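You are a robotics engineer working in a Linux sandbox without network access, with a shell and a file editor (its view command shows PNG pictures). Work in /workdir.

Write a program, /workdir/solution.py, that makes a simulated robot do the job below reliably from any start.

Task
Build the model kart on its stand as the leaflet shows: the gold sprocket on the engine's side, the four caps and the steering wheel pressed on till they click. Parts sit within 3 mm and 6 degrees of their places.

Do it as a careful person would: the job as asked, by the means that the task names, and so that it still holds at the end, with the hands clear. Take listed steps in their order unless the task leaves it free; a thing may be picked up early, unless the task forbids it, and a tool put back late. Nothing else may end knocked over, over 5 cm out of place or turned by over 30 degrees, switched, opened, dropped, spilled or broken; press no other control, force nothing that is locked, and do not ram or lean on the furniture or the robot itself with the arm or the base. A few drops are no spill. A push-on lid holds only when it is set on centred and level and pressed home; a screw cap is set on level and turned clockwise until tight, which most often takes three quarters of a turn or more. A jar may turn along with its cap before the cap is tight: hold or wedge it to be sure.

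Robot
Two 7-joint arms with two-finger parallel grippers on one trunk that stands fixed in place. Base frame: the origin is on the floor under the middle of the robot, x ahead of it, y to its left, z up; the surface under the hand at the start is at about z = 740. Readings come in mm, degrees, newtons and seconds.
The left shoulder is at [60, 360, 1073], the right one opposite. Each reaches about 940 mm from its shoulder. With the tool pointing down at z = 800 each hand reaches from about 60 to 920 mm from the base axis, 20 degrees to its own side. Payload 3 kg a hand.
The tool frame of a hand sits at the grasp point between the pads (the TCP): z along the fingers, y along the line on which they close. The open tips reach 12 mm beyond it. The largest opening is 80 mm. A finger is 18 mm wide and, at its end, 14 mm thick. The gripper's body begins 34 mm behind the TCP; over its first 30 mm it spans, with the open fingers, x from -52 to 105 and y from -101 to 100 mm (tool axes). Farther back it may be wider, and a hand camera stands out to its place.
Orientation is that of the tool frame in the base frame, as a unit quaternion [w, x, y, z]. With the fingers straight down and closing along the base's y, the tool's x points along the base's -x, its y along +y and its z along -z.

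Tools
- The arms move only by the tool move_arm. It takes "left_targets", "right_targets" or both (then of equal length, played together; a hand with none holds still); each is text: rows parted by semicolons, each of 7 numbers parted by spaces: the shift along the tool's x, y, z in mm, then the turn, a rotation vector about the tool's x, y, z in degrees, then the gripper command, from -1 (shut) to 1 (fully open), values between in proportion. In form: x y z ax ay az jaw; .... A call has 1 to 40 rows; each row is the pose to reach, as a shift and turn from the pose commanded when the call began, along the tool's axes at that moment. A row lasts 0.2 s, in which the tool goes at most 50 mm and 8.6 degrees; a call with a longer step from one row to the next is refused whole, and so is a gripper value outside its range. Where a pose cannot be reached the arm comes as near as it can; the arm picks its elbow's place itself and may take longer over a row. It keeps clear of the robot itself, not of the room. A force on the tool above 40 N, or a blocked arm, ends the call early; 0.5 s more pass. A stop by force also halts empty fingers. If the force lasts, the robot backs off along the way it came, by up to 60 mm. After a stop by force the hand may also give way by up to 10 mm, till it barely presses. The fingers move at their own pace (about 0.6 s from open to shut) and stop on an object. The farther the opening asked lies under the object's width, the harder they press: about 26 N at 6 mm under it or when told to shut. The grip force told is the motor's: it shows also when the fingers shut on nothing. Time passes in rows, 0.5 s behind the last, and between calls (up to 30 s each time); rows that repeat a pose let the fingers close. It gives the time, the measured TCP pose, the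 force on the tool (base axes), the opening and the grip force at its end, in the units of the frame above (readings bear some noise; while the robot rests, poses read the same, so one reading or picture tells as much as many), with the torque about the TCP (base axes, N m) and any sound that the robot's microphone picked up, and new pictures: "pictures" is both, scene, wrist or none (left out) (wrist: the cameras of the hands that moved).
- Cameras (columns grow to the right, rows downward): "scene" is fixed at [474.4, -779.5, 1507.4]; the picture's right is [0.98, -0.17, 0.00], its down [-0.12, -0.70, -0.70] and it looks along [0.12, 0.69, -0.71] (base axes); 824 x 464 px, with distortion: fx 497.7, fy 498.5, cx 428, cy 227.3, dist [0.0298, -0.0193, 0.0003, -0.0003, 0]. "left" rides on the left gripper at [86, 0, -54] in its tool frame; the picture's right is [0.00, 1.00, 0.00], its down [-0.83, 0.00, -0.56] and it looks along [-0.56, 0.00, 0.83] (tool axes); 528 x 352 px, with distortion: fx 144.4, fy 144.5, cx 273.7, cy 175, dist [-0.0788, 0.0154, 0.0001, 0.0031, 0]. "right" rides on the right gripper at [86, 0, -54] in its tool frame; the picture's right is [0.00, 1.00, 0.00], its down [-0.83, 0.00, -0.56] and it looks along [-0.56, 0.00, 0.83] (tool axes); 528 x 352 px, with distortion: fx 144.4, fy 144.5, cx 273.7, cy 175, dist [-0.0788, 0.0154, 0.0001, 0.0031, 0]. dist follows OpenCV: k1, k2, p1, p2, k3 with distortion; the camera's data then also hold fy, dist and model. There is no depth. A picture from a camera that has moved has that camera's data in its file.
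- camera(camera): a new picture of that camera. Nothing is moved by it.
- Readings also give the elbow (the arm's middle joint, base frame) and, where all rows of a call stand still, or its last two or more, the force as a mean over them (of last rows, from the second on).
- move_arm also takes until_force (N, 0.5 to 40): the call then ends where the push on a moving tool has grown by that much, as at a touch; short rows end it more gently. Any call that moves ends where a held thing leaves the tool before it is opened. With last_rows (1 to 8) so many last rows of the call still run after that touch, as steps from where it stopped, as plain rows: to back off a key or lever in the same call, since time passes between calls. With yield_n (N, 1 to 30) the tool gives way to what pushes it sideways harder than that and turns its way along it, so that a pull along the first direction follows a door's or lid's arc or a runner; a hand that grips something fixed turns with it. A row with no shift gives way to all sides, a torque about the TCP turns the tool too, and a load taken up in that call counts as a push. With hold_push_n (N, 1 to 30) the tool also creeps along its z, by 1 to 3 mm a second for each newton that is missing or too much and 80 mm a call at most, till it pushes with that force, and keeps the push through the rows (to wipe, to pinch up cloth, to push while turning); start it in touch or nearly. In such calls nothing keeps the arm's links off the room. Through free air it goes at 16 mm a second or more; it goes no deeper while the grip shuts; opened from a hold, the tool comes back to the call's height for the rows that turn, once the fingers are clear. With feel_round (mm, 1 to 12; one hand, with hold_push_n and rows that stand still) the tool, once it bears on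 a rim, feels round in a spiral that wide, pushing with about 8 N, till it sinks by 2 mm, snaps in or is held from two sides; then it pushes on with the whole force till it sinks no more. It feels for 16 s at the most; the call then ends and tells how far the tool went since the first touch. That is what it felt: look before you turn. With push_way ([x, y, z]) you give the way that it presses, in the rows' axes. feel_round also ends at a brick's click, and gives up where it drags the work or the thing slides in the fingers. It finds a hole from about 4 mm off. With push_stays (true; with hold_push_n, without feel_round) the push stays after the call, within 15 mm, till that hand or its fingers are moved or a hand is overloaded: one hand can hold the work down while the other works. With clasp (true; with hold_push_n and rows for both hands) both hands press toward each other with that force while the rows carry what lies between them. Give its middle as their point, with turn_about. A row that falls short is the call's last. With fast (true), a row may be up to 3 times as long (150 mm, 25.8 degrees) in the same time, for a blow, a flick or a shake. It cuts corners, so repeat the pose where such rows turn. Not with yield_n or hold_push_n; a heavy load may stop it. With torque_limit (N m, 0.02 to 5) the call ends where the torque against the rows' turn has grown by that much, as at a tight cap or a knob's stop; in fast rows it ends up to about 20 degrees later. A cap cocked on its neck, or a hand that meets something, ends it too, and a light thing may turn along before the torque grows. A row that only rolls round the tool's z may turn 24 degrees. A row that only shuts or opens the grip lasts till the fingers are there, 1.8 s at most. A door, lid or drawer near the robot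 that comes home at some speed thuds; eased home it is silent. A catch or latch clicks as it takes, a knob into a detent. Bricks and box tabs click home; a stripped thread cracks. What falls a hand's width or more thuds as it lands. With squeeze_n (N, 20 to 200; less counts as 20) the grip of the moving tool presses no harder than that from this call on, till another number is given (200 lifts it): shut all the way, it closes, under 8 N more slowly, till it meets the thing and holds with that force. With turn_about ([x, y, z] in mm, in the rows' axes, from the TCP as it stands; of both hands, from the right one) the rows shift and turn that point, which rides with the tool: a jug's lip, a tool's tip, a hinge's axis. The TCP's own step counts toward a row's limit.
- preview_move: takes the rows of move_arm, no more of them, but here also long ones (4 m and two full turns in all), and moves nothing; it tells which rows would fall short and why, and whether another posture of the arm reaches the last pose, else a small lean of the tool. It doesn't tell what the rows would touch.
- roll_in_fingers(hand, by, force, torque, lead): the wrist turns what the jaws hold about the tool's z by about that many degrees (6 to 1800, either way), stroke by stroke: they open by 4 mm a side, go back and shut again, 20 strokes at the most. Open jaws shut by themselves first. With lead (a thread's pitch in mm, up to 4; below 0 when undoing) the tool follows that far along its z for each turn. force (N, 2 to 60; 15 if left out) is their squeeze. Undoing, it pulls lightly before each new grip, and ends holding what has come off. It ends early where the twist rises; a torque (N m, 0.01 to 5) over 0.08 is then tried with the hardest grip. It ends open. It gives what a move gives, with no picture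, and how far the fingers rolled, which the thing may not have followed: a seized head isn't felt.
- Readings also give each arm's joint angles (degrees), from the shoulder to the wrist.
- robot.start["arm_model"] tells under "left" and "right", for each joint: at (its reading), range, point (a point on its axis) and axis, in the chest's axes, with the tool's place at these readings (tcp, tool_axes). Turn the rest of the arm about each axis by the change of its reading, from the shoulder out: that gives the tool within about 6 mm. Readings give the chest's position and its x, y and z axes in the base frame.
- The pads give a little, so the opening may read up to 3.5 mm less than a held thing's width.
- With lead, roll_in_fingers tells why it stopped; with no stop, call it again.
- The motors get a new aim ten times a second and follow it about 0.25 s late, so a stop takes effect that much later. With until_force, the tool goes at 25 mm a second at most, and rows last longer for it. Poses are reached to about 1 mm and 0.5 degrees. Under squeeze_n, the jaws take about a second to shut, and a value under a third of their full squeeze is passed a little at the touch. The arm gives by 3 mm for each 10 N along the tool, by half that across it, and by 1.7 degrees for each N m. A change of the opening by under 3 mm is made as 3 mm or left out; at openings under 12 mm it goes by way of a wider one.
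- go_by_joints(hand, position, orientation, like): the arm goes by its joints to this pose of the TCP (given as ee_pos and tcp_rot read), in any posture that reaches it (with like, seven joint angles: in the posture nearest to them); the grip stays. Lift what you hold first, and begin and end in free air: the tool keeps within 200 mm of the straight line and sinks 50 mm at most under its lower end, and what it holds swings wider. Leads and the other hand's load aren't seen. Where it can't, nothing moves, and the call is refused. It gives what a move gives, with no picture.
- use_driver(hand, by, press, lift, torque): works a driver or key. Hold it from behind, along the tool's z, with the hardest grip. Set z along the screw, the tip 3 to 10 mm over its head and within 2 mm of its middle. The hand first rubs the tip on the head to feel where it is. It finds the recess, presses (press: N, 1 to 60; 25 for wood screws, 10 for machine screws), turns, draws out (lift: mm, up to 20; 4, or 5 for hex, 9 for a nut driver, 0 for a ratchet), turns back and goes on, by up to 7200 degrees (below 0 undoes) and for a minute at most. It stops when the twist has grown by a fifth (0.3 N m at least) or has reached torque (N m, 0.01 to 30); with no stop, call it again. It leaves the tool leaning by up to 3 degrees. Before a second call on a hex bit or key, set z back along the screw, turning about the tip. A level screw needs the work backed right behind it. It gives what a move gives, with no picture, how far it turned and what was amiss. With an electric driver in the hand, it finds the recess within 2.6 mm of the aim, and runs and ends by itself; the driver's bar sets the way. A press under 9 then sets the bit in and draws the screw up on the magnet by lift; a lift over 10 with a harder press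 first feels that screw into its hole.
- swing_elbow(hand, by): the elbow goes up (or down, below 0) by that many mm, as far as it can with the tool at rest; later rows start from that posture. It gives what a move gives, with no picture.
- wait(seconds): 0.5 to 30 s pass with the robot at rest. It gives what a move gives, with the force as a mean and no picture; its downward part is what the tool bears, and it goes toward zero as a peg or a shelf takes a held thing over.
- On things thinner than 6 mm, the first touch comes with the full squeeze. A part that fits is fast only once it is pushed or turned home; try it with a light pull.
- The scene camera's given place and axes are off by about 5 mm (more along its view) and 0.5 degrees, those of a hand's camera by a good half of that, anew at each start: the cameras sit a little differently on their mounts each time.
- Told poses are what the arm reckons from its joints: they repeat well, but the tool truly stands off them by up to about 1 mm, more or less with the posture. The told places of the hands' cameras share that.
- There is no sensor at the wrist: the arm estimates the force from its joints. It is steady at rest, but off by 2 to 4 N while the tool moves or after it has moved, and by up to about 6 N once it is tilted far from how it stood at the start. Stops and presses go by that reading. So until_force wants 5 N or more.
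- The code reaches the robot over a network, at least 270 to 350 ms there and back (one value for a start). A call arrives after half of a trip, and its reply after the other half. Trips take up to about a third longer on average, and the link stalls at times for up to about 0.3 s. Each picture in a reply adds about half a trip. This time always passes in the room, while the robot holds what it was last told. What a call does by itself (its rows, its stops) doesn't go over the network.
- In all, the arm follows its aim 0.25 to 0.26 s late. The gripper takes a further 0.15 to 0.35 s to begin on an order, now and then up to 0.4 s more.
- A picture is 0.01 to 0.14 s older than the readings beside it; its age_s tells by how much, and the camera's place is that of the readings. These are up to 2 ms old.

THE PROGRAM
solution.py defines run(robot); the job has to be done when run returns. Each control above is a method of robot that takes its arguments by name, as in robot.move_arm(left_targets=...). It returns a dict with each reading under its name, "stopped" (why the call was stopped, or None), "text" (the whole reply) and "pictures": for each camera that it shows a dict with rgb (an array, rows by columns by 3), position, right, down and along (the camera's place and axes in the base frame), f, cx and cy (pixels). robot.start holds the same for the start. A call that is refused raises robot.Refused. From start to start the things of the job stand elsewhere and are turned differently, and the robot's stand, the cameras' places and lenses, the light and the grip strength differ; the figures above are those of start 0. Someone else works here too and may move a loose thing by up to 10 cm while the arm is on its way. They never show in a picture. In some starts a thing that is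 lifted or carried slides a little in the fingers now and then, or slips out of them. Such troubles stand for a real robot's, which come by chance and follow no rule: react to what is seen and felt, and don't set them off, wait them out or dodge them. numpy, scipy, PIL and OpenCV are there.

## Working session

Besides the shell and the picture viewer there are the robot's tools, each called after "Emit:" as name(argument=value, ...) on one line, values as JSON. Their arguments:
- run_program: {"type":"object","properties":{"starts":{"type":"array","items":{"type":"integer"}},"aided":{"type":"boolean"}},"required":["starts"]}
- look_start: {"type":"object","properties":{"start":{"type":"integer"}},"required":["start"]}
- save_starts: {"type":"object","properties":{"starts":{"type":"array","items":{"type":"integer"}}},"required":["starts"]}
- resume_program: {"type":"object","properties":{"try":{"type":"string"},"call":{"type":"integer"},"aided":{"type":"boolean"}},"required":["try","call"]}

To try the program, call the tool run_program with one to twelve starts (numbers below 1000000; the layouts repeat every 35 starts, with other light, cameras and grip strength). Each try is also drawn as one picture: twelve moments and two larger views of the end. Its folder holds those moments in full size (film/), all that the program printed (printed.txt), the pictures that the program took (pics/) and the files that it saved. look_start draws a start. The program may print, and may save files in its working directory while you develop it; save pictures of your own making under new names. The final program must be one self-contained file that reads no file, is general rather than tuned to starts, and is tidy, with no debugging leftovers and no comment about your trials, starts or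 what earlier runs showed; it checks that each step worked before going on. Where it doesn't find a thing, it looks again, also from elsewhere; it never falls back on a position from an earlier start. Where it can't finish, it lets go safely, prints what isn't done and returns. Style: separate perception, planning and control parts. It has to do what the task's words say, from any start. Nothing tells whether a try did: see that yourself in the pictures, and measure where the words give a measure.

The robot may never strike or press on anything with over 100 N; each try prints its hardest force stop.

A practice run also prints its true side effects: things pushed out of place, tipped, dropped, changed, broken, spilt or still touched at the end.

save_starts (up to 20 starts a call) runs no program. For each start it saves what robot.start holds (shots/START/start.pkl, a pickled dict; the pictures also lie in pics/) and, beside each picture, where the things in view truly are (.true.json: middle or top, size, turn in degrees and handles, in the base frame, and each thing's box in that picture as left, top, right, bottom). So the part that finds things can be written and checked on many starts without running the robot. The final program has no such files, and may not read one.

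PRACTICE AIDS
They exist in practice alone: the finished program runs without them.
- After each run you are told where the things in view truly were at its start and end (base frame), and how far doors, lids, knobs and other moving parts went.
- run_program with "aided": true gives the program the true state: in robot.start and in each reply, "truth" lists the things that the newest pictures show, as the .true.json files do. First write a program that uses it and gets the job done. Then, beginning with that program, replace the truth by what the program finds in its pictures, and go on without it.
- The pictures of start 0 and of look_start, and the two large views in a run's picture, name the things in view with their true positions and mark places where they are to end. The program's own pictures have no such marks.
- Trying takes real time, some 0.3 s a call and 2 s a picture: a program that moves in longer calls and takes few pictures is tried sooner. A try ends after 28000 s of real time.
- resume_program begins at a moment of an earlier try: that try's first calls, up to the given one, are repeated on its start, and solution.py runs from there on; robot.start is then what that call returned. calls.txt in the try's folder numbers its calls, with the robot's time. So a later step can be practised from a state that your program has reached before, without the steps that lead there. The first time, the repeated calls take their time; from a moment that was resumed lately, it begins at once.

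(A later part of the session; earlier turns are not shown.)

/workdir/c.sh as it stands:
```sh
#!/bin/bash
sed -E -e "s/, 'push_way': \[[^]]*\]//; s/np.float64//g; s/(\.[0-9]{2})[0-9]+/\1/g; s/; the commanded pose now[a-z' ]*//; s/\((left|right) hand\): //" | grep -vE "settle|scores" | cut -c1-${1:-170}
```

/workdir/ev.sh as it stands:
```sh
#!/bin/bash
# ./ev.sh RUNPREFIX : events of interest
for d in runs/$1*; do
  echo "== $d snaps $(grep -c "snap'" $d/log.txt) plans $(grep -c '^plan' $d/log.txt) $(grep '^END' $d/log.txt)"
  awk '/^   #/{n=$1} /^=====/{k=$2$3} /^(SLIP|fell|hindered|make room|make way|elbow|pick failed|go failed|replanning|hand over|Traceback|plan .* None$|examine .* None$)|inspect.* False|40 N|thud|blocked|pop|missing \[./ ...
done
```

Emit:
run_program(starts=[159,160,161,162,163,164,165,166,167], aided=true)

```text
start 159: the program ran to its end; ended at 1223 s after 552 calls; force stops 1, the hardest at 40 N; side effects: none; picture: runs/033_start159/film.png
truly, at the start (base frame, mm): kart rear axle middle [793.0, 85.0, 770.0], turned -90.0 degrees; kart front wheel middle [795.0, -285.0, 768.0], turned 8.0 degrees; side pod middle [605.0, -32.0, 761.0], turned -90.0 degrees; kart front wheel middle [772.0, -353.0, 768.0], turned -19.0 degrees; side pod middle [605.0, -208.0, 761.0], turned -90.0 degrees; kart seat middle [876.0, -30.0, 779.0], turned -130.0 degrees; kart engine middle [775.0, 141.0, 772.0], turned 112.0 degrees; kart radiator middle [779.0, 260.0, 775.0], turned -28.0 degrees; kart silencer middle [667.0, 159.0, 766.0], turned 101.0 degrees; steering column middle [815.0, -437.0, 776.0], turned 132.0 degrees; kart fuel tank middle [874.0, -422.0, 766.0], turned 41.0 degrees; number panel middle [676.0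, -445.0, 777.0], turned -77.0 degrees; nose cone middle [854.0, -558.0, 758.0], turned 46.0 degrees; kart rear bumper middle [643.0, 264.0, 764.0], turned 90.0 degrees; axle cap middle [676.0, 206.0, 756.0], turned -109.0 degrees; kingpin cap middle [724.0, -384.0, 756.0], turned 130.0 degrees
truly, at the end (base frame, mm): kart rear axle middle [745.0, -36.0, 781.0], turned -90.0 degrees; kart front wheel middle [684.0, -197.0, 779.0], turned 91.0 degrees; side pod middle [672.0, -114.0, 779.0], turned 90.0 degrees; kart front wheel middle [807.0, -197.0, 779.0], turned -90.0 degrees; side pod middle [819.0, -113.0, 779.0], turned -90.0 degrees; kart seat middle [746.0, -81.0, 797.0], turned -90.0 degrees; kart engine middle [706.0, -82.0, 790.0], turned -90.0 degrees; kart radiator middle [787.0, -83.0, 793.0], turned 90.0 degrees; kart silencer middle [745.0, -7.0, 784.0], turned -89.0 degrees; steering column middle [746.0, -137.0, 794.0], turned -90.0 degrees; kart fuel tank middle [746.0, -170.0, 784.0], turned 89.0 degrees; number panel middle [746.0, -203.0, 795.0], turned -90.0 degrees; nose cone middle [746.0, -241.0, 779.0], turned -90.0 degrees; kart rear bumper middle [746.0, 17.0, 782.0], turned -89.0 degrees; axle cap middle [700.0, -36.0, 792.0], turned -90.0 degrees; kingpin cap middle [794.0, -197.0, 793.0], turned -50.0 degrees
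The kart is built.

start 160: the program ran to its end; ended at 1325 s after 631 calls; force stops 0; side effects: none; picture: runs/033_start160/film.png
truly, at the start (base frame, mm): kart rear axle middle [793.0, 85.0, 770.0], turned -90.0 degrees; kart front wheel middle [878.0, -343.0, 768.0], turned -4.0 degrees; side pod middle [605.0, -32.0, 761.0], turned -90.0 degrees; kart front wheel middle [775.0, -310.0, 768.0], turned 54.0 degrees; side pod middle [605.0, -208.0, 761.0], turned -90.0 degrees; kart seat middle [936.0, 173.0, 773.0], turned 43.0 degrees; kart engine middle [808.0, 136.0, 772.0], turned 5.0 degrees; kart radiator middle [607.0, 245.0, 775.0], turned -170.0 degrees; kart silencer middle [626.0, 316.0, 756.0], turned 66.0 degrees; steering column middle [761.0, -417.0, 776.0], turned -98.0 degrees; kart fuel tank middle [857.0, -449.0, 766.0], turned 156.0 degrees; number panel middle [715.0, -454.0, 777.0], turned 179.0 degrees; nose cone middle [871.0, -531.0, 761.0], turned -90.0 degrees; kart rear bumper middle [922.0, 268.0, 762.0], turned -75.0 degrees; axle cap middle [564.0, 47.0, 746.0], turned -63.0 degrees; kingpin cap middle [829.0, -235.0, 756.0], turned -40.0 degrees
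truly, at the end (base frame, mm): kart rear axle middle [745.0, -35.0, 781.0], turned -90.0 degrees; kart front wheel middle [684.0, -197.0, 779.0], turned 90.0 degrees; side pod middle [672.0, -114.0, 779.0], turned 90.0 degrees; kart front wheel middle [807.0, -196.0, 779.0], turned -90.0 degrees; side pod middle [819.0, -113.0, 779.0], turned -89.0 degrees; kart seat middle [745.0, -80.0, 797.0], turned -90.0 degrees; kart engine middle [705.0, -82.0, 790.0], turned -91.0 degrees; kart radiator middle [787.0, -83.0, 793.0], turned -89.0 degrees; kart silencer middle [745.0, -7.0, 784.0], turned 90.0 degrees; steering column middle [745.0, -137.0, 794.0], turned -90.0 degrees; kart fuel tank middle [746.0, -170.0, 784.0], turned 89.0 degrees; number panel middle [745.0, -203.0, 795.0], turned -91.0 degrees; nose cone middle [745.0, -241.0, 779.0], turned -90.0 degrees; kart rear bumper middle [745.0, 17.0, 782.0], turned -90.0 degrees; axle cap middle [699.0, -36.0, 792.0], turned -90.0 degrees; kingpin cap middle [697.0, -197.0, 793.0], turned -130.0 degrees
The kart is built.

start 161: the program ran to its end; ended at 1273 s after 584 calls; force stops 0; side effects: none; picture: runs/033_start161/film.png
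truly, at the start (base frame, mm): kart rear axle middle [793.0, 135.0, 770.0], turned -90.0 degrees; kart front wheel middle [854.0, -384.0, 768.0], turned -33.0 degrees; side pod middle [556.0, -13.0, 752.0], turned 78.0 degrees; kart front wheel middle [865.0, -207.0, 768.0], turned 77.0 degrees; side pod middle [605.0, -158.0, 761.0], turned -90.0 degrees; kart seat middle [896.0, 62.0, 779.0], turned 145.0 degrees; kart engine middle [740.0, 208.0, 772.0], turned -143.0 degrees; kart radiator middle [658.0, 335.0, 775.0], turned 65.0 degrees; kart silencer middle [723.0, 275.0, 766.0], turned -95.0 degrees; steering column middle [745.0, -371.0, 776.0], turned 22.0 degrees; kart fuel tank middle [782.0, -281.0, 766.0], turned 117.0 degrees; number panel middle [845.0, -315.0, 777.0], turned 13.0 degrees; nose cone middle [661.0, -459.0, 761.0], turned -101.0 degrees; kart rear bumper middle [856.0, 332.0, 764.0], turned 167.0 degrees; axle cap middle [613.0, 366.0, 747.0], turned -7.0 degrees; kingpin cap middle [760.0, -231.0, 756.0], turned -136.0 degrees
truly, at the end (base frame, mm): kart rear axle middle [746.0, 14.0, 781.0], turned -90.0 degrees; kart front wheel middle [807.0, -146.0, 779.0], turned -90.0 degrees; side pod middle [672.0, -63.0, 779.0], turned 90.0 degrees; kart front wheel middle [684.0, -147.0, 779.0], turned 90.0 degrees; side pod middle [819.0, -63.0, 779.0], turned -90.0 degrees; kart seat middle [746.0, -30.0, 797.0], turned -90.0 degrees; kart engine middle [706.0, -32.0, 790.0], turned -89.0 degrees; kart radiator middle [787.0, -33.0, 793.0], turned -90.0 degrees; kart silencer middle [746.0, 43.0, 784.0], turned -90.0 degrees; steering column middle [746.0, -87.0, 794.0], turned -91.0 degrees; kart fuel tank middle [746.0, -119.0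, 784.0], turned 90.0 degrees; number panel middle [745.0, -153.0, 795.0], turned -90.0 degrees; nose cone middle [746.0, -191.0, 779.0], turned -90.0 degrees; kart rear bumper middle [746.0, 67.0, 782.0], turned 90.0 degrees; axle cap middle [700.0, 15.0, 792.0], turned 90.0 degrees; kingpin cap middle [794.0, -146.0, 793.0], turned -158.0 degrees
The kart is built.

start 162: the program ran to its end; ended at 3323 s after 1439 calls; force stops 7, the hardest at 40 N; side effects: none; picture: runs/033_start162/film.png
truly, at the start (base frame, mm): kart rear axle middle [693.0, 285.0, 770.0], turned -90.0 degrees; kart front wheel middle [768.0, -131.0, 768.0], turned 73.0 degrees; side pod middle [506.0, 168.0, 761.0], turned -90.0 degrees; kart front wheel middle [706.0, -146.0, 768.0], turned -154.0 degrees; side pod middle [506.0, -8.0, 761.0], turned -90.0 degrees; kart seat middle [807.0, 133.0, 779.0], turned 19.0 degrees; kart engine middle [729.0, 397.0, 772.0], turned -41.0 degrees; kart radiator middle [517.0, 409.0, 775.0], turned 104.0 degrees; kart silencer middle [628.0, 432.0, 766.0], turned 115.0 degrees; steering column middle [667.0, -266.0, 776.0], turned 150.0 degrees; kart fuel tank middle [624.0, -249.0, 766.0], turned -95.0 degrees; number panel middle [621.0, -185.0, 777.0], turned 0.0 degrees; nose cone middle [659.0, -378.0, 752.0], turned -143.0 degrees; kart rear bumper middle [773.0, 532.0, 749.0], turned -84.0 degrees; axle cap middle [471.0, 343.0, 753.0], turned -20.0 degrees; kingpin cap middle [748.0, -235.0, 756.0], turned 77.0 degrees
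truly, at the end (base frame, mm): kart rear axle middle [646.0, 165.0, 781.0], turned -90.0 degrees; kart front wheel middle [584.0, 4.0, 779.0], turned 90.0 degrees; side pod middle [572.0, 88.0, 779.0], turned 90.0 degrees; kart front wheel middle [707.0, 4.0, 779.0], turned -90.0 degrees; side pod middle [720.0, 87.0, 779.0], turned -90.0 degrees; kart seat middle [646.0, 120.0, 797.0], turned -90.0 degrees; kart engine middle [605.0, 119.0, 790.0], turned -90.0 degrees; kart radiator middle [686.0, 118.0, 793.0], turned 90.0 degrees; kart silencer middle [645.0, 195.0, 784.0], turned 90.0 degrees; steering column middle [646.0, 64.0, 794.0], turned -89.0 degrees; kart fuel tank middle [646.0, 31.0, 784.0], turned -90.0 degrees; number panel middle [646.0, -2.0, 795.0], turned -90.0 degrees; nose cone middle [645.0, -40.0, 779.0], turned -90.0 degrees; kart rear bumper middle [632.0, -203.0, 764.0], turned -120.0 degrees; axle cap middle [600.0, 166.0, 792.0], turned -90.0 degrees; kingpin cap middle [598.0, 5.0, 793.0], turned 61.0 degrees
Not fitted: rear bumper

start 163: the program ran to its end; ended at 1281 s after 569 calls; force stops 0; side effects: none; picture: runs/033_start163/film.png
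truly, at the start (base frame, mm): kart rear axle middle [593.0, 285.0, 770.0], turned -90.0 degrees; kart front wheel middle [678.0, -151.0, 768.0], turned -75.0 degrees; side pod middle [406.0, 168.0, 761.0], turned -90.0 degrees; kart front wheel middle [575.0, -139.0, 768.0], turned -81.0 degrees; side pod middle [405.0, -8.0, 761.0], turned -90.0 degrees; kart seat middle [661.0, 377.0, 779.0], turned -90.0 degrees; kart engine middle [606.0, 385.0, 772.0], turned -66.0 degrees; kart radiator middle [425.0, 544.0, 753.0], turned -166.0 degrees; kart silencer middle [431.0, 441.0, 766.0], turned -150.0 degrees; steering column middle [597.0, -285.0, 776.0], turned 52.0 degrees; kart fuel tank middle [539.0, -188.0, 766.0], turned 73.0 degrees; number panel middle [493.0, -242.0, 777.0], turned 177.0 degrees; nose cone middle [550.0, -367.0, 752.0], turned -107.0 degrees; kart rear bumper middle [692.0, 446.0, 764.0], turned 94.0 degrees; axle cap middle [363.0, 263.0, 747.0], turned 105.0 degrees; kingpin cap middle [686.0, -233.0, 756.0], turned -128.0 degrees
truly, at the end (base frame, mm): kart rear axle middle [545.0, 165.0, 781.0], turned -90.0 degrees; kart front wheel middle [607.0, 4.0, 778.0], turned -90.0 degrees; side pod middle [472.0, 87.0, 779.0], turned 90.0 degrees; kart front wheel middle [484.0, 4.0, 778.0], turned 90.0 degrees; side pod middle [619.0, 87.0, 779.0], turned -90.0 degrees; kart seat middle [546.0, 120.0, 797.0], turned -90.0 degrees; kart engine middle [506.0, 120.0, 790.0], turned -90.0 degrees; kart radiator middle [586.0, 118.0, 793.0], turned -90.0 degrees; kart silencer middle [546.0, 194.0, 784.0], turned -90.0 degrees; steering column middle [546.0, 64.0, 794.0], turned -91.0 degrees; kart fuel tank middle [546.0, 31.0,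 784.0], turned 90.0 degrees; number panel middle [546.0, -2.0, 795.0], turned -90.0 degrees; nose cone middle [546.0, -40.0, 779.0], turned -90.0 degrees; kart rear bumper middle [546.0, 218.0, 782.0], turned 90.0 degrees; axle cap middle [500.0, 165.0, 792.0], turned 90.0 degrees; kingpin cap middle [686.0, -233.0, 756.0], turned -128.0 degrees
Not fitted: kingpin cap, kingpin cap

start 164: the program ran to its end; ended at 1160 s after 538 calls; force stops 0; side effects: none; picture: runs/033_start164/film.png
truly, at the start (base frame, mm): kart rear axle middle [743.0, 185.0, 770.0], turned -90.0 degrees; kart front wheel middle [788.0, -262.0, 768.0], turned -134.0 degrees; side pod middle [556.0, 68.0, 761.0], turned -90.0 degrees; kart front wheel middle [713.0, -235.0, 769.0], turned -90.0 degrees; side pod middle [555.0, -108.0, 761.0], turned -90.0 degrees; kart seat middle [856.0, -55.0, 779.0], turned 112.0 degrees; kart engine middle [704.0, 301.0, 772.0], turned -118.0 degrees; kart radiator middle [564.0, 399.0, 775.0], turned 117.0 degrees; kart silencer middle [659.0, 276.0, 766.0], turned 0.0 degrees; steering column middle [711.0, -347.0, 776.0], turned -23.0 degrees; kart fuel tank middle [820.0, -171.0, 766.0], turned -18.0 degrees; number panel middle [662.0, -292.0, 777.0], turned -16.0 degrees; nose cone middle [788.0, -421.0, 761.0], turned 160.0 degrees; kart rear bumper middle [745.0, 365.0, 764.0], turned -90.0 degrees; axle cap middle [563.0, 268.0, 756.0], turned 24.0 degrees; kingpin cap middle [629.0, -228.0, 756.0], turned -90.0 degrees
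truly, at the end (base frame, mm): kart rear axle middle [696.0, 64.0, 781.0], turned -90.0 degrees; kart front wheel middle [633.0, -96.0, 779.0], turned 90.0 degrees; side pod middle [622.0, -14.0, 779.0], turned 89.0 degrees; kart front wheel middle [756.0, -97.0, 779.0], turned -90.0 degrees; side pod middle [769.0, -14.0, 779.0], turned -90.0 degrees; kart seat middle [695.0, 20.0, 797.0], turned -90.0 degrees; kart engine middle [655.0, 18.0, 790.0], turned -89.0 degrees; kart radiator middle [736.0, 17.0, 793.0], turned -90.0 degrees; kart silencer middle [695.0, 94.0, 784.0], turned -89.0 degrees; steering column middle [694.0, -37.0, 794.0], turned -90.0 degrees; kart fuel tank middle [694.0, -70.0, 784.0], turned -91.0 degrees; number panel middle [694.0, -104.0, 795.0], turned -90.0 degrees; nose cone middle [694.0, -142.0, 779.0], turned -90.0 degrees; kart rear bumper middle [696.0, 117.0, 782.0], turned 90.0 degrees; axle cap middle [741.0, 64.0, 792.0], turned -90.0 degrees; kingpin cap middle [647.0, -97.0, 793.0], turned 106.0 degrees
The kart is built.

start 165: the program ran to its end; ended at 1048 s after 500 calls; force stops 0; side effects: none; picture: runs/033_start165/film.png
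truly, at the start (base frame, mm): kart rear axle middle [693.0, 185.0, 770.0], turned -90.0 degrees; kart front wheel middle [750.0, -235.0, 769.0], turned -90.0 degrees; side pod middle [506.0, 68.0, 761.0], turned -90.0 degrees; kart front wheel middle [784.0, -181.0, 768.0], turned -9.0 degrees; side pod middle [505.0, -108.0, 761.0], turned -90.0 degrees; kart seat middle [792.0, 35.0, 779.0], turned -112.0 degrees; kart engine middle [658.0, 264.0, 772.0], turned -133.0 degrees; kart radiator middle [567.0, 240.0, 775.0], turned -96.0 degrees; kart silencer middle [579.0, 425.0, 748.0], turned 85.0 degrees; steering column middle [663.0, -287.0, 776.0], turned -39.0 degrees; kart fuel tank middle [758.0, -119.0, 766.0], turned 125.0 degrees; number panel middle [669.0, -185.0, 777.0], turned -93.0 degrees; nose cone middle [645.0, -471.0, 751.0], turned 110.0 degrees; kart rear bumper middle [763.0, 340.0, 764.0], turned -35.0 degrees; axle cap middle [520.0, 297.0, 756.0], turned -110.0 degrees; kingpin cap middle [707.0, -210.0, 756.0], turned 177.0 degrees
truly, at the end (base frame, mm): kart rear axle middle [646.0, 64.0, 781.0], turned -90.0 degrees; kart front wheel middle [707.0, -97.0, 779.0], turned -90.0 degrees; side pod middle [572.0, -13.0, 779.0], turned 90.0 degrees; kart front wheel middle [584.0, -97.0, 779.0], turned 90.0 degrees; side pod middle [718.0, -13.0, 779.0], turned -90.0 degrees; kart seat middle [645.0, 20.0, 797.0], turned -90.0 degrees; kart engine middle [605.0, 18.0, 790.0], turned -89.0 degrees; kart radiator middle [686.0, 17.0, 793.0], turned 90.0 degrees; kart silencer middle [645.0, 94.0, 784.0], turned -90.0 degrees; steering column middle [645.0, -37.0, 794.0], turned -90.0 degrees; kart fuel tank middle [645.0, -70.0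, 784.0], turned 90.0 degrees; number panel middle [645.0, -103.0, 795.0], turned -90.0 degrees; nose cone middle [646.0, -141.0, 779.0], turned -90.0 degrees; kart rear bumper middle [645.0, 117.0, 782.0], turned 91.0 degrees; axle cap middle [691.0, 65.0, 792.0], turned 90.0 degrees; kingpin cap middle [597.0, -97.0, 793.0], turned -168.0 degrees
The kart is built.

start 166: the program ran to its end; ended at 1190 s after 558 calls; force stops 0; side effects: none; picture: runs/033_start166/film.png
truly, at the start (base frame, mm): kart rear axle middle [738.0, 22.0, 770.0], turned 163.0 degrees; kart front wheel middle [724.0, -198.0, 768.0], turned -114.0 degrees; side pod middle [456.0, 68.0, 761.0], turned -90.0 degrees; kart front wheel middle [626.0, -214.0, 768.0], turned 97.0 degrees; side pod middle [455.0, -108.0, 761.0], turned -90.0 degrees; kart seat middle [775.0, 256.0, 776.0], turned -21.0 degrees; kart engine middle [606.0, 256.0, 772.0], turned 84.0 degrees; kart radiator middle [699.0, 440.0, 747.0], turned 117.0 degrees; kart silencer middle [553.0, 303.0, 766.0], turned -87.0 degrees; steering column middle [654.0, -327.0, 776.0], turned -122.0 degrees; kart fuel tank middle [729.0, -299.0, 766.0], turned 57.0 degrees; number panel middle [543.0, -345.0, 777.0], turned 21.0 degrees; nose cone middle [581.0, -452.0, 759.0], turned -27.0 degrees; kart rear bumper middle [716.0, 338.0, 764.0], turned 93.0 degrees; axle cap middle [434.0, 345.0, 756.0], turned 121.0 degrees; kingpin cap middle [520.0, -299.0, 756.0], turned 34.0 degrees
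truly, at the end (base frame, mm): kart rear axle middle [595.0, 64.0, 781.0], turned -90.0 degrees; kart front wheel middle [656.0, -97.0, 779.0], turned -90.0 degrees; side pod middle [522.0, -13.0, 779.0], turned 90.0 degrees; kart front wheel middle [533.0, -97.0, 779.0], turned 90.0 degrees; side pod middle [669.0, -14.0, 779.0], turned -90.0 degrees; kart seat middle [595.0, 19.0, 797.0], turned -90.0 degrees; kart engine middle [555.0, 19.0, 790.0], turned -90.0 degrees; kart radiator middle [636.0, 18.0, 793.0], turned 90.0 degrees; kart silencer middle [595.0, 94.0, 784.0], turned 90.0 degrees; steering column middle [595.0, -37.0, 794.0], turned -90.0 degrees; kart fuel tank middle [595.0, -70.0, 784.0], turned 90.0 degrees; number panel middle [595.0, -103.0, 795.0], turned -89.0 degrees; nose cone middle [594.0, -141.0, 779.0], turned -90.0 degrees; kart rear bumper middle [595.0, 117.0, 782.0], turned -90.0 degrees; axle cap middle [641.0, 64.0, 792.0], turned 90.0 degrees; kingpin cap middle [547.0, -97.0, 793.0], turned -26.0 degrees
The kart is built.

start 167: the program ran to its end; ended at 1248 s after 585 calls; force stops 0; side effects: none; picture: runs/033_start167/film.png
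truly, at the start (base frame, mm): kart rear axle middle [694.0, 124.0, 760.0], turned -3.0 degrees; kart front wheel middle [569.0, -230.0, 768.0], turned 36.0 degrees; side pod middle [306.0, 68.0, 761.0], turned -90.0 degrees; kart front wheel middle [500.0, -181.0, 768.0], turned -9.0 degrees; side pod middle [305.0, -108.0, 761.0], turned -90.0 degrees; kart seat middle [561.0, 277.0, 779.0], turned -90.0 degrees; kart engine middle [501.0, 305.0, 772.0], turned -119.0 degrees; kart radiator middle [469.0, 412.0, 765.0], turned 106.0 degrees; kart silencer middle [287.0, 337.0, 766.0], turned -84.0 degrees; steering column middle [456.0, -284.0, 776.0], turned -155.0 degrees; kart fuel tank middle [511.0, -264.0, 766.0], turned 144.0 degrees; number panel middle [400.0, -301.0, 777.0], turned -3.0 degrees; nose cone middle [431.0, -475.0, 756.0], turned 8.0 degrees; kart rear bumper middle [495.0, 365.0, 764.0], turned -90.0 degrees; axle cap middle [421.0, 424.0, 747.0], turned -138.0 degrees; kingpin cap middle [572.0, -160.0, 756.0], turned -22.0 degrees
truly, at the end (base frame, mm): kart rear axle middle [444.0, 64.0, 781.0], turned 90.0 degrees; kart front wheel middle [383.0, -97.0, 779.0], turned 90.0 degrees; side pod middle [372.0, -14.0, 779.0], turned 90.0 degrees; kart front wheel middle [506.0, -97.0, 779.0], turned -90.0 degrees; side pod middle [519.0, -13.0, 779.0], turned -90.0 degrees; kart seat middle [445.0, 19.0, 797.0], turned -89.0 degrees; kart engine middle [405.0, 18.0, 790.0], turned -90.0 degrees; kart radiator middle [485.0, 18.0, 793.0], turned 90.0 degrees; kart silencer middle [445.0, 93.0, 784.0], turned 91.0 degrees; steering column middle [445.0, -37.0, 794.0], turned -90.0 degrees; kart fuel tank middle [445.0, -70.0, 784.0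], turned 90.0 degrees; number panel middle [445.0, -103.0, 795.0], turned -91.0 degrees; nose cone middle [445.0, -141.0, 779.0], turned -90.0 degrees; kart rear bumper middle [444.0, 118.0, 782.0], turned -90.0 degrees; axle cap middle [399.0, 64.0, 792.0], turned 90.0 degrees; kingpin cap middle [493.0, -96.0, 793.0], turned 22.0 degrees
The kart is built.
```

```bash
cd /workdir && export OMP_NUM_THREADS=1 OPENBLAS_NUM_THREADS=1; python endpics.py 033; ./ev.sh 033 130 12 | grep -vE "elbow|fueltank inspect|missing \[\]|make way\? [a-z ]*[0-4]\.[0-9]$"; grep -E "^survey" runs/033_start163/log.txt; awk '/===== kingpin/{f=1} f' runs/033_start163/log.txt | grep -vE "^   " | head -14 | cut -c1-200
```

```text
gold pixels [engine side, radiator side] 159:[412   0] 160:[442   0] 161:[193   0] 162:[197  65] 163:[292   0] 164:[553   0] 165:[508   0] 166:[564   0] 167:[658   0]
== runs/033_start159 snaps 5 plans 21 END real 885 cpu 140
#66 rearaxle make way? seat None
#134 axlecap l 9r {'until_force': 7.0} 40 N
#252 seat SLIP
#252 seat fell
#262 seat regrasp l F 6.2
#301 radiator go failed left (423.10, 120.22) [ 111.5   35.6 -135.5  146.7   27.2   63.5  -42.8]
== runs/033_start160 snaps 5 plans 23 END real 954 cpu 150
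#140 axlecap SLIP
#155 axlecap regrasp r F 5.8
#332 seat regrasp l F 9.4
== runs/033_start161 snaps 5 plans 23 END real 903 cpu 171
#66 rearaxle make way? seat None
#148 frontwheel SLIP
#250 seat regrasp l F 9.1
#371 silencer SLIP
#371 silencer fell
== runs/033_start162 snaps 5 plans 57 END real 2056 cpu 424
#117 axlecap regrasp l F 2.8
#313 fueltank go failed right (119.64, 0.19) [ 119.2  -47.7 -114.6  126.3  -61.8   49.5 -134.7]
#436 numberpanel SLIP
#475 rearbumper regrasp l F 6.9
#484 rearbumper SLIP
== runs/033_start163 snaps 3 plans 25 END real 945 cpu 203
#100 axlecap SLIP
#110 axlecap go failed left (188.11, 0.20) [-99.  -50.7 131.2  92.6  43.9  57.6 -42.2]
#206 kingpincap plan kingpin cap None
#210 kingpincap plan kingpin cap None
#390 nosecone regrasp r F 8.5
== runs/033_start164 snaps 5 plans 20 END real 873 cpu 144
#129 frontwheel make way? kingpin cap None
#239 seat regrasp r F 3.8
#246 seat SLIP
#440 numberpanel examine number panel None
== runs/033_start165 snaps 5 plans 19 END real 814 cpu 131
== runs/033_start166 snaps 5 plans 21 END real 871 cpu 146
#118 axlecap regrasp l F 6.2
#282 radiator regrasp l F 4.8
== runs/033_start167 snaps 5 plans 23 END real 907 cpu 156
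#92 axlecap examine axle cap None
#176 frontwheel SLIP
#176 frontwheel fell
survey [544.8 81.7 768.5 | -0.0 -0.2 -90.2] [('nose cone', 1.15, 36), ('steering wheel', 0.91, 0), ('radiator', 1.23, 90)] missing []
===== kingpin cap
examine kingpin cap (1.67, array([3.1, 1.4]), 'at 684.9 -231.8 754.0 yaw -11 tilt 0 TRUE n cap [ 1.1 -1.2  2. ] yaw -128.0 tilt 0')
plan kingpin cap None
===== kingpin cap
examine kingpin cap (1.5, array([0.2, 0.5]), 'at 684.8 -232.0 754.1 yaw 166 tilt 0 TRUE n cap [ 1.2 -1.   1.9] yaw -128.0 tilt 0')
plan kingpin cap None
===== seat
examine seat (1.45, array([32.6,  1.4]), 'at 658.1 344.3 779.9 yaw -91 tilt 0 TRUE  seat [-0.1  2.7 -0.9] yaw -91.0 tilt 0')
examine seat (1.54, array([0.3, 0.2]), 'at 658.0 344.4 780.2 yaw -91 tilt 0 TRUE  seat [ 0.   2.6 -1.2] yaw -91.0 tilt 0')
plan seat ('left', True, False, 0.8, 44.40088584625482, 58.40088584625482, 55.40088584625482, '[658.0 344.4 778.4 | -128.6 -125.9 0.0]', '[-4.3 0.0 26.8 | 0.0 -180.0 -0.0]')
confirm [0.4 -0.3 -0.4 | 0.0 -0.0 -0.2] 0.74 [0.1 -0.0 0.0 | 0.1 0.0 0.1] 0.72 at 657.9 344.3 780.2 yaw -91 tilt 0 TRUE  seat [ 0.1  2.7 -1.2] yaw -91.0 tilt 0
reach True [-0.3 0.0 -0.3 | -0.2 0.1 0.1]
grip 44.6 44.40088584625482
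in hand [-0.4 -0.1 0.1 | -0.1 -0.8 0.2] 1.36 at 657.7 344.9 820.1 yaw -91 tilt 1 TRUE  seat [ 0.3  2.1 -1.1] yaw -91.0 tilt 1
```

```bash
cd /workdir && cat src/64_grips.py src/66_planner.py; cat pf.py
```

```text
# ======================================================================================
# Planning: grips
# ======================================================================================

WIDEST_GRIP, NARROWEST_OPENING, FULL_OPENING = 74.0, 13.0, 80.0
HANDING_SPARE = 20.0
JAW_FRAMES = {"x": turn(y=90), "y": turn(x=90), "z": np.eye(4)}


class Grips:
    """The ways to take a kind of part: tool poses in its frame, with their widths and costs.

    A square grip has both pads flat on the part; the others only serve to move or turn it.
    """

    def __init__(self, kind):
        self.kind = kind
        found = []
        for axis, spots in kind.holds.items():
            found += [self._across(JAW_FRAMES[axis] @ turn(*angle * turn(y=kind.lean)[:3, 2]), spots, True) for angle in kind.flats]
            if kind.long_way is not None and not kind.long_way["xyz".index(axis)]:
                found += [self._across(JAW_FRAMES[axis] @ turn(*angle * kind.long_way), None, False)
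                          for angle in (-36, -26, -18, -10, 10, 18, 26, 36, 45)]
        found += [([tool], [width], [2.0], [False]) for tool, width in kind.makeshifts]
        tools, self.widths, self.costs, self.square = (np.concatenate(column * 2) for column in zip(*found))
        tools[len(tools) // 2:] = tools[len(tools) // 2:] @ turn(z=180)
        self.tools = tools

    def _across(self, laid, spots, square):
        """Grips that close along the z axis when the part is laid so."""
        shape = self.kind.shape
        corners = carry(laid, shape.corners)[:, :2]
        low, high = np.floor(corners.min(0)) - 22, corners.max(0) + 22
        cells = np.stack(np.meshgrid(*map(np.arange, low, high), indexing="ij"), axis=-1)
        faces = [tops(shape, flip @ laid, cells.reshape(-1, 2) * [1, flip[1, 1]]).reshape(cells.shape[:2]).clip(-999)
                 for flip in (np.eye(4), turn(x=180).round())]
        if spots is None:
            steps = np.maximum(2.5, np.ptp(corners, axis=0) / 22) if square else np.ptp(corners, axis=0) / 11
            steps[np.argmin(steps)] = steps.min() if square else 1.5
            ticks = [np.arange(-count, count + 1) * step for step, count in zip(steps, (np.ptp(corners, axis=0) / 2 + 4) // steps)]
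            middles = np.array(list(itertools.product(*ticks))) + carry(laid, shape.centre * (np.abs(shape.centre) > 0.5))[:2]
        else:
            middles = carry(laid, spots)[:, :2]
        ticks = np.arange(-10, 11, 2.0)
        pad = np.array(list(itertools.product(ticks, ticks)))
        ring = np.abs(pad).max(1)
        natural = laid[:3, :3] @ turn(y=self.kind.lean)[:3, 2]
        first = np.degrees(np.arctan2(natural[1], natural[0])) if square else 0
        found = []
        for angle in first + np.arange(0, 360, 7.5 if square else 22.5):
            spun = turn(z=angle)
            rows, columns = np.rint(middles[:, None] + pad @ spun[:2, :2].T - low).astype(int).transpose(2, 0, 1)
            under = np.array([face[rows, columns] for face in faces])
            inner, reached, outer = (under[..., ring <= size].max(2) for size in (6, 8, 10))
            touch = (under > reached[..., None] - 0.7) & (ring <= 8)
            contacts = touch @ pad / touch.sum(2, keepdims=True)
            widths, area = reached.sum(0), 4.0 * (touch.all(0).sum(1) if square else touch.sum(2).min(0))
            good = ((widths > 4) & (widths < WIDEST_GRIP) & (area >= 20) & ((reached - inner).max(0) < 0.7)
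                    & ((outer - reached).max(0) < 1.2) & (np.linalg.norm(contacts[0] - contacts[1], axis=1) < 0.45 * widths))
            tools = np.tile(spun @ frame(axes=[[0, 0, -1], [-1, 0, 0], [0, 1, 0]]) @ shift(z=-PAD_MIDDLE), (good.sum(), 1, 1))
            tools[:, :3, 3] += np.c_[middles, (reached[0] - reached[1]) / 2][good]
            lever = np.linalg.norm(middles - carry(laid, shape.centre)[:2], axis=1)
            costs = 1.5 * np.maximum(0, 1 - area / 160) + 0.012 * lever + (0 if square else 1.5)
            costs += 1.5 * (self.kind.lean != 0 and (angle - first) % 90 > 1)
            found.append((inverse(laid) @ tools, widths[good], costs[good], np.full(good.sum(), square)))
        return [np.concatenate(column) for column in zip(*found)]


@functools.cache
def grips_of(kind):
    return Grips(kind)


class Hold:
    """The one grip that a hand has on a part."""

    def __init__(self, kind, in_hand, width):
        self.kind, self.tools, self.widths = kind, inverse(in_hand)[None], np.array([width])
        self.costs, self.square = np.zeros(1), np.ones(1, bool)


def hands_fit(grips, first, second):
    """Whether two open hands keep clear of each other at these grips."""
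    one, other = (carry(grips.tools[grip], hand_probes(grips.widths[grip] + HANDING_SPARE)[::2]) for grip in (first, second))
    return cKDTree(one).query(other, distance_upper_bound=20)[0].min() > 18


def on_level(shape, pose, level=0.0):
    """The pose, moved up or down till the shape's lowest point is at a level."""
    return shift(z=level - carry(pose, shape.corners)[:, 2].min()) @ pose


def twins_of(kind, pose, leeway=()):
    """The poses that are as good as this one, and what each costs; leeway lists turns by which it may lean."""
    twins = kind.nearest_twin(pose, np.eye(4)) @ kind.symmetries[::max(1, len(kind.symmetries) // 24)]
    leaning = [on_level(kind.shape, turn(*sign * np.array(lean)), kind.shape.low[2]) for lean in leeway for sign in (-1, 1)]
    poses = np.concatenate([twins, *(twins @ lean for lean in leaning)])
    return poses, 1.5 * (np.arange(len(poses)) >= len(twins))


def from_above(grips, twins):
    """For each pose of a part and each grip: whether the hand would come from above."""
    ups = twins[:, 2, :3]
    return (ups @ grips.tools[:, :3, 2].T < -0.55) & (np.abs(ups @ grips.tools[:, :3, 1].T) < 0.52)


def crowding(margins):
    return np.where(margins > 0, 4 / np.clip(margins, 0.5, 6) ** 1.5, np.inf)


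class Stations:
    """Tool poses at which some of the grips can take or leave a part that lies at a given pose."""

    def __init__(self, grips, allowed, pose, bare, leeway, spares, arms):
        """bare: the terrain without the part. spares: by how much the jaws may open wider than the part."""
        self.terrain = terrain = bare.with_body(grips.kind.shape, pose)
        self.count = len(grips.tools)
        twins, twin_costs = twins_of(grips.kind, pose, leeway)
        twin, grip = np.nonzero(from_above(grips, twins) & allowed)
        tools = twins[twin] @ grips.tools[grip]
        rows = np.flatnonzero(np.any([arm.may_reach(tools) for arm in arms], axis=0))
        rows = rows[terrain.margin(tools[rows], PALM_PROBES[::12]) >= 0]
        best, openings = np.full(len(tools), -1.0), np.zeros(len(tools))
        closing = np.zeros(len(tools))
        closing[rows] = bare.margin(tools[rows], finger_probes(grips.widths[grip[rows]] + 3, 3))
        for extra in spares:
            rows = rows[(best[rows] < 4) & (best[rows] < closing[rows]) & (closing[rows] > 0)]
            tried = np.clip(grips.widths[grip[rows]] + extra, NARROWEST_OPENING, FULL_OPENING)
            margins = np.minimum(terrain.margin(tools[rows], finger_probes(tried, 3)), closing[rows])
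            better = margins > best[rows]
            best[rows[better]], openings[rows[better]] = margins[better], tried[better]
        rows = best > 0
        self.grips, self.tools, self.openings, self.poses = grip[rows], tools[rows], openings[rows], twins[twin[rows]]
        leans = np.degrees(np.arccos(-self.tools[:, 2, 2].clip(-1, 1)))
        self.leaning = 0.8 * (leans / 40) ** 2 + 3 * self.tools[:, 2, 1] ** 2 + twin_costs[twin[rows]]
        self.rough = self.by_grip(np.arange(rows.sum()), self.leaning + crowding(best[rows]))
        self.exact = np.full(rows.sum(), np.nan)

    def by_grip(self, rows, costs):
        """The least of the costs for each grip."""
        least = np.full(self.count, np.inf)
        np.minimum.at(least, self.grips[rows], costs)
        return least

    def checked(self, numbers):
        """The rows of these grips that pass a closer check of clearance, and their costs."""
        rows = np.flatnonzero(np.isin(self.grips, numbers))
        new = rows[np.isnan(self.exact[rows])]
        margins = np.minimum(self.terrain.margin(self.tools[new], finger_probes(self.openings[new])),
                             self.terrain.margin(self.tools[new], PALM_PROBES) - 1)
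        self.exact[new] = self.leaning[new] + crowding(margins)
        rows = rows[np.isfinite(self.exact[rows])]
        return rows, self.exact[rows]


# ======================================================================================
# Planning: carrying a part from where it lies to where it belongs
# ======================================================================================

WRIST_RADIUS, HEADROOM, EASY_COST = 66.0, 18.0, 4.5
ROOMY, SNUG = (14, 8, 22, 5, 30), (7, 4, 11, 16)
MEETING_POINT, HAND_OVER_COST = np.array([500.0, 0, 980]), 4.0


class Stop:
    """One end of a carry: the hand, its pose and opening, and the part's pose."""

    def __init__(self, hand, tool, opening, pose):
        self.hand, self.tool, self.opening, self.pose = hand, tool, opening, pose

    @classmethod
    def among(cls, hand, stations, rows, costs):
        """The cheapest of some stations."""
        row = rows[np.argmin(costs)]
        return cls(hand, stations.tools[row], stations.openings[row], stations.poses[row])


class Carry:
    """Taking a part at one stop and leaving it at another.

    final: that is its place on the kart. onward: the carry of the other hand, which takes it over there.
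    """

    def __init__(self, pick, put, width, cost=0.0, final=False, onward=None):
        self.pick, self.put, self.width = pick, put, width
        self.cost, self.final, self.onward = cost, final, onward


def cheapest(carries):
    return min((one for one in carries if one is not None), key=lambda one: one.cost, default=None)


class Planner:
    """Plans for the world as it is, with one loose part taken to be free to move."""

    def __init__(self, world, kinematics, part=None, shunned=(), bodies=None):
        """shunned: tool poses that have not worked. bodies: what is taken to be in the way, if not all the rest."""
        self.world, self.kinematics, self.part, self.shunned = world, kinematics, part, shunned
        self.bodies = bodies or world.bodies(part)
        self.room = self._room(self.bodies)

    def _room(self, bodies):
        return Terrain(self.world.ground, bodies, self.world.ground.pose[:2, 3], (500, 760), 4.0, (12,))

    def free_space(self):
        """For each cell of the room, how far it is from things and from the kart as it will be."""
        room = self._room(self.bodies + [(kind.shape, self.world.chassis @ place) for kind, place in self.world.open_places()])
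        return ndimage.distance_transform_edt(room.layers[0] < self.world.ground.mat + 5.5).ravel() * room.step

    def stations(self, grips, allowed, pose, leeway=(), spares=ROOMY):
        shape = grips.kind.shape
        half = round(130 + 0.5 * shape.radius)
        bare = Terrain(self.world.ground, self.bodies, carry(pose, shape.centre), (half, half))
        return Stations(grips, allowed, pose, bare, leeway, spares, self.kinematics.values())

    def effort(self, hand, tools):
        """How awkward tool poses are for an arm; infinite where it can't get there."""
        arm, costs = self.kinematics[hand], np.full(len(tools), np.inf)
        rows = np.flatnonzero(arm.may_reach(tools))
        if len(rows):
            joints, awkward = arm.solve(tools[rows])
            wrists = arm.wrists(joints)
            clear = wrists[:, 2] - WRIST_RADIUS > self.room.layers[0].ravel()[self.room.cells(wrists)]
            across = np.maximum(0, -SIDE[hand] * tools[rows, 1, 3] - 100) / 250
            costs[rows] = np.where(clear, 1.5 * awkward + across, np.inf)
        return costs

    def _costs(self, hand, stations, numbers):
        """The usable rows of these grips with their costs for an arm, which also has to lift its hand there."""
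        rows, costs = stations.checked(numbers)
        costs = costs + self.effort(hand, stations.tools[rows])
        rows, costs = rows[np.isfinite(costs)], costs[np.isfinite(costs)]
        for tool in self.shunned if len(rows) else ():
            apart = inverse(tool) @ stations.tools[rows]
            costs += 2 * np.exp(-(apart[:, :3, 3] ** 2).sum(1) / 8 ** 2 - (rotvec(apart) ** 2).sum(1) / 25 ** 2)
        return rows, costs + 0.3 * self.effort(hand, shift(z=60) @ stations.tools[rows])

    def transfer(self, grips, source, target, final):
        """The best carry between two sets of stations, or None."""
        rough = grips.costs + source.rough + target.rough
        order, best = np.argsort(rough)[:min(np.isfinite(rough).sum(), 3000)], None
        size = 200 // min(24, len(grips.kind.symmetries)) + 10
        for first in range(0, len(order), size):
            numbers = order[first:first + size]
            if best is not None and best.cost < rough[numbers[0]] + 0.6:
                break
            for hand in HANDS:
                ends = [(stations, *self._costs(hand, stations, numbers)) for stations in (source, target)]
                total = grips.costs + sum(stations.by_grip(rows, costs) for stations, rows, costs in ends)
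                grip = np.argmin(total)
                if np.isfinite(total[grip]):
                    stops = [Stop.among(hand, stations, rows, np.where(stations.grips[rows] == grip, costs, np.inf))
                             for stations, rows, costs in ends]
                    best = cheapest([best, Carry(*stops, grips.widths[grip], total[grip], final)])
        return best

    def direct(self, pose, goal):
        """The best carry of the part from a pose right to its place."""
        kind, grips = self.part.kind, grips_of(self.part.kind)
        allowed = grips.square & from_above(grips, twins_of(kind, pose)[0]).any(0)
        target = self.stations(grips, allowed, goal, [] if kind.long_way is None else [6 * kind.long_way], SNUG)
        return self.transfer(grips, self.stations(grips, np.isfinite(target.rough), pose), target, True)

    def release(self, hand, hold, pose, leeway=()):
        """The stop at which a hand can leave what it holds at a pose, or None."""
        stations = self.stations(hold, True, pose, leeway, SNUG)
        rows, costs = self._costs(hand, stations, [0])
        return Stop.among(hand, stations, rows, costs) if np.isfinite(costs).any() else None

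    def free_poses(self, kind, rest, count):
        """Poses for a part in a given rest on free spots of the mat, roomy ones near the chassis first."""
        ground = self.world.ground
        cells = ground_cells(ground, ground.pose[:2, 3], BOARD_HALF[::-1], 15)
        yaws = turns_about(np.outer(np.arange(0, 360, 30), UP)) @ shift(*-carry(rest, kind.shape.centre)[:2]) @ rest
        poses = np.tile(yaws, (len(cells), 1, 1, 1))
        poses[..., :3, 3] += cells[:, None]
        poses = poses.reshape(-1, 4, 4)
        points = carry(poses, thinned(looks_of(kind).hull, 10))
        space = self.free_space[self.room.cells(points)].min(1)
        scores = np.minimum(space, 40) - 0.05 * np.linalg.norm(poses[:, :3, 3] - ground.pose[:3, 3] + [80, 0, 0], axis=1)
        usable = (space > 0) & (ground.beyond_edge(points).max(1) < -12)
        return distinct(kind, poses[usable], scores[usable], count, 60, 50)

    def set_down(self, grips, source, rest, then=None, leeway=()):
        """The best carry to a free spot, or None. then: plans the carry that has to follow from there."""
        found = []
        for number, pose in enumerate(self.free_poses(grips.kind, rest, 12)):
            target = self.stations(grips, np.isfinite(source.rough), pose, leeway)
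            if len(found) == 3 or (number > 2 and len(target.grips) == 0):
                break
            first = self.transfer(grips, source, target, False)
            second = then(pose) if first is not None and then is not None else None
            if first is not None and (then is None or second is not None):
                first.cost += 0 if second is None else second.cost
                found.append(first)
        return cheapest(found)

    def next_carry(self, goal):
        """The next carry that brings the part nearer to its place, or None."""
        kind, pose = self.part.kind, self.part.pose
        best = self.direct(pose, goal)
        if best is not None and best.cost < EASY_COST:
            return best
        grips = grips_of(kind)
        source = self.stations(grips, True, pose)
        detour = self.set_upright(grips, source, goal)
        if kind.long_way is not None and not self.part.upright and (detour is None or detour.cost > 2 * EASY_COST):
            detour = cheapest([detour, self.hand_over(grips, source)])
        if best is not None and (detour is None or best.cost < detour.cost + 1):
            return best
        return detour or self.turn_over(grips, source) or self.tumble(grips, source)

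    def out_of_the_way(self):
        """A carry that brings the part to any free spot, or None."""
        grips = grips_of(self.part.kind)
        source = self.stations(grips, True, self.part.pose)
        return self.set_down(grips, source, looks_of(grips.kind).rests[0]) or self.turn_over(grips, source)

    def set_upright(self, grips, source, goal):
        """As set_down, onto the part's foot; if need be it is left leaning, to rock onto it."""
        looks, then = looks_of(grips.kind), functools.partial(self.direct, goal=goal)
        best = self.set_down(grips, source, looks.rests[0], then)
        if best is None or best.cost > EASY_COST + 2:
            angle = min(25, 0.5 * looks.steadiness(looks.rests[0]))
            best = cheapest([best, self.set_down(grips, source, looks.rests[0], then, angle * np.eye(3)[:2])])
        return best

    def ways_down(self, hand, hold):
        """Stops at which a hand can leave what it holds on the mat: on its foot first, at last just as it is held."""
        shape, rests = hold.kind.shape, looks_of(hold.kind).rests
        as_held = [turn(y=lean) @ DOWN @ inverse(hold.tools[0]) for lean in (0, -30, 30)]
        for rest in [*rests, *(on_level(shape, pose) for pose in as_held)]:
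            if from_above(hold, twins_of(hold.kind, rest)[0]).any():
                stops = filter(None, (self.release(hand, hold, pose) for pose in self.free_poses(hold.kind, rest, 16)))
                yield from sorted(itertools.islice(stops, 6), key=lambda stop: self.effort(hand, stop.tool[None])[0])[:2]

    def hand_over(self, grips, source):
        """The best carry of a long part to where the other hand can take it so as to stand it on its foot, or None."""
        kind, found = grips.kind, []
        uprights = self.free_poses(kind, looks_of(kind).rests[0], 3)
        takes = grips.costs + np.min([self.stations(grips, grips.square, pose).rough for pose in uprights], axis=0)
        spots, leans = (grips.tools[:, :3, 3] - kind.shape.centre) @ kind.long_way, -grips.tools[:, :3, 2] @ kind.long_way
        for end, hand in itertools.product((1, -1), HANDS):
            firsts, seconds = (np.argsort(np.where((side * spots > 20) & (side * leans > 0.4), costs, np.inf))[:30]
                               for side, costs in ((end, grips.costs + source.rough), (-end, takes)))
            rows, costs = self._costs(hand, source, firsts)
            gives = grips.costs + source.by_grip(rows, costs)
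            pairs = sorted(itertools.product(firsts, seconds), key=lambda pair: gives[pair[0]] + takes[pair[1]])
            pairs = (pair for pair in pairs[:150] if np.isfinite(gives[pair[0]] + takes[pair[1]]) and hands_fit(grips, *pair))
            for first, second in itertools.islice(pairs, 4):
                put, taken, cost = self.meeting(grips, hand, first, second, end * kind.long_way)
                pick = Stop.among(hand, source, rows, np.where(source.grips[rows] == first, costs, np.inf))
                found += [Carry(pick, put, grips.widths[first], HAND_OVER_COST + gives[first] + takes[second] + cost,
                                onward=Carry(taken, None, grips.widths[second]))] * int(np.isfinite(cost))
        return cheapest(found)

    def meeting(self, grips, hand, first, second, toward):
        """The stops in the air for two grips, the first by the given hand at the given end of the part; their cost."""
        other, = set(HANDS) - {hand}
        laid = turn(x=-90 * SIDE[hand]) @ levelled(toward) @ shift(*-grips.kind.shape.centre)
        poses = np.array([shift(*MEETING_POINT) @ turn(y=roll) @ laid for roll in range(0, 360, 15)])
        givers, takers = poses @ grips.tools[first], poses @ grips.tools[second]
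        costs = self.effort(hand, givers) + self.effort(other, takers) + self.effort(other, takers @ shift(z=-60))
        costs += givers[:, 2, 2] + takers[:, 2, 2] + 2
        best = np.argmin(costs)
        return (Stop(hand, givers[best], grips.widths[first] + HANDING_SPARE, poses[best]),
                Stop(other, takers[best], grips.widths[second] + HANDING_SPARE, poses[best]), 0.5 * costs[best])

    def turn_over(self, grips, source):
        """As set_down, for a part that can't be stood on its foot from where it is.

        It goes to a spot from where it can, lying as it does; or else onto another of its sides.
        """
        kind, looks = grips.kind, looks_of(grips.kind)
        alike = np.array([(rest @ kind.symmetries)[:, 2, :3].dot(self.part.pose[2, :3]).max() for rest in looks.rests])
        best = self.set_down(grips, source, looks.rests[np.argmax(alike)],
                             lambda pose: self.set_down(grips, self.stations(grips, True, pose), looks.rests[0]))
        for rest in sorted(looks.rests[alike < 0.9], key=lambda rest: tilt_of(kind.nearest_twin(rest, np.eye(4)))):
            if best is None and looks.steadiness(rest) > 10:
                best = self.set_down(grips, source, rest)
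        return best

    def tumble(self, grips, source):
        """As set_down, when nothing else helps: the part is let go just over the mat, as upright as can be."""
        kind = grips.kind
        leans = np.arange(0, tilt_of(kind.nearest_twin(self.part.pose, np.eye(4))) - 25, 15)
        for lean, drop, way in itertools.product(leans, (8, 20), range(0, 360, 45)):
            pose = turn(x=lean) @ turn(z=way)
            if (lean or not way) and (from_above(grips, twins_of(kind, pose)[0]) & np.isfinite(source.rough)).any():
                if best := self.set_down(grips, source, on_level(kind.shape, pose, drop)):
                    return best
        return None


def route(kinematics, room, start, joints, goal, probes):
    """Waypoints that lead up, across and down to the goal, and keep the probes clear of things in the room."""
    last = kinematics.solve([goal])[0][0]
    middle = kinematics.forward((last + joints)[None] / 2)[0][0]
    middle[:3, 3] = (start[:3, 3] + goal[:3, 3]) / 2
    across = np.array([start, middle, goal] if abs(last[6] - joints[6]) > 90 else [start, goal])
    routes = []
    for back in (0, 50, 100):
        way = np.array([across[0], *(shift(-back) @ across), across[-1]] if back else across)
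        while room is not None and (lift := room.lift(carry(np.array(in_steps([way[0], *way], 12, 5)), probes))) > -HEADROOM:
            way[:, 2, 3] = np.maximum(way[:, 2, 3], way[:, 2, 3].min() + lift + HEADROOM + 3)
        routes.append((way[:, 2, 3].min() + 0.5 * back, [*way, goal]))
    return min(routes, key=lambda way: way[0])[1]


from rv import *
def planner_for(W,part): return Planner(W,{h:Kinematics(W.d['start'],h) for h in HANDS},part)
def say(plan): return plan and (plan.pick.hand, plan.final, plan.onward is not None, round(plan.cost, 1), plan.width, plan.pick.opening, tell(plan.pick.tool), 'lean %.0f'%tilt_of(plan.pick.tool@turn(y=180)))
if __name__=='__main__':
  ims=[]
  for run,kind,pt in (('028_start97',AXLE,(694,124,760)),('028_start103',AXLE,(918,123,760)),('028_start99',SEAT,(807,57,764))):
    W,V=survey_views(run)
    G=W.gallery(V); pt=np.array(pt,float); S=Search(G,W.ground,kind)
    if kind is AXLE: f=S.best(ground_cells(W.ground,pt[:2],(60,100)))
    else:
        c=[]
        for r in looks_of(kind).rests:
            for yaw in range(0,360,15):
                p=turn(z=yaw)@r; cc=carry(p,kind.shape.centre); c.append(shift(pt[0]-cc[0],pt[1]-cc[1],W.ground.table)@p)
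        c=np.array(c); sc=G.likeness(looks_of(kind),c,np.repeat(G.nearest(pt[None],5),len(c),0))
        fs=sorted((S.settled(c[i]) for i in np.argsort(-sc)[:8]),key=lambda f:-f.score); print([(round(f.score,2),show(f)) for f in fs[:4]]); f=fs[0]
        print([round(tilt_of(r)) for r in looks_of(kind).rests],[round(looks_of(kind).steadiness(r)) for r in looks_of(kind).rests])
        for k in G.nearest(pt[None],5)[0]: ims.append(overlay(V[k],[f.body],pt,kind.shape.radius*1.4,300))
    W.loose.append(f); print(run,round(f.score,2),show(f))
    for dx in (0,-3,3):
        W2=copy.copy(W); W2.leaflet=shift(dx)@W.leaflet
        print('  ',dx,say(planner_for(W2,f).next_carry(W.chassis@kind.places[0])))
  save(ims,'a.png',5)
```

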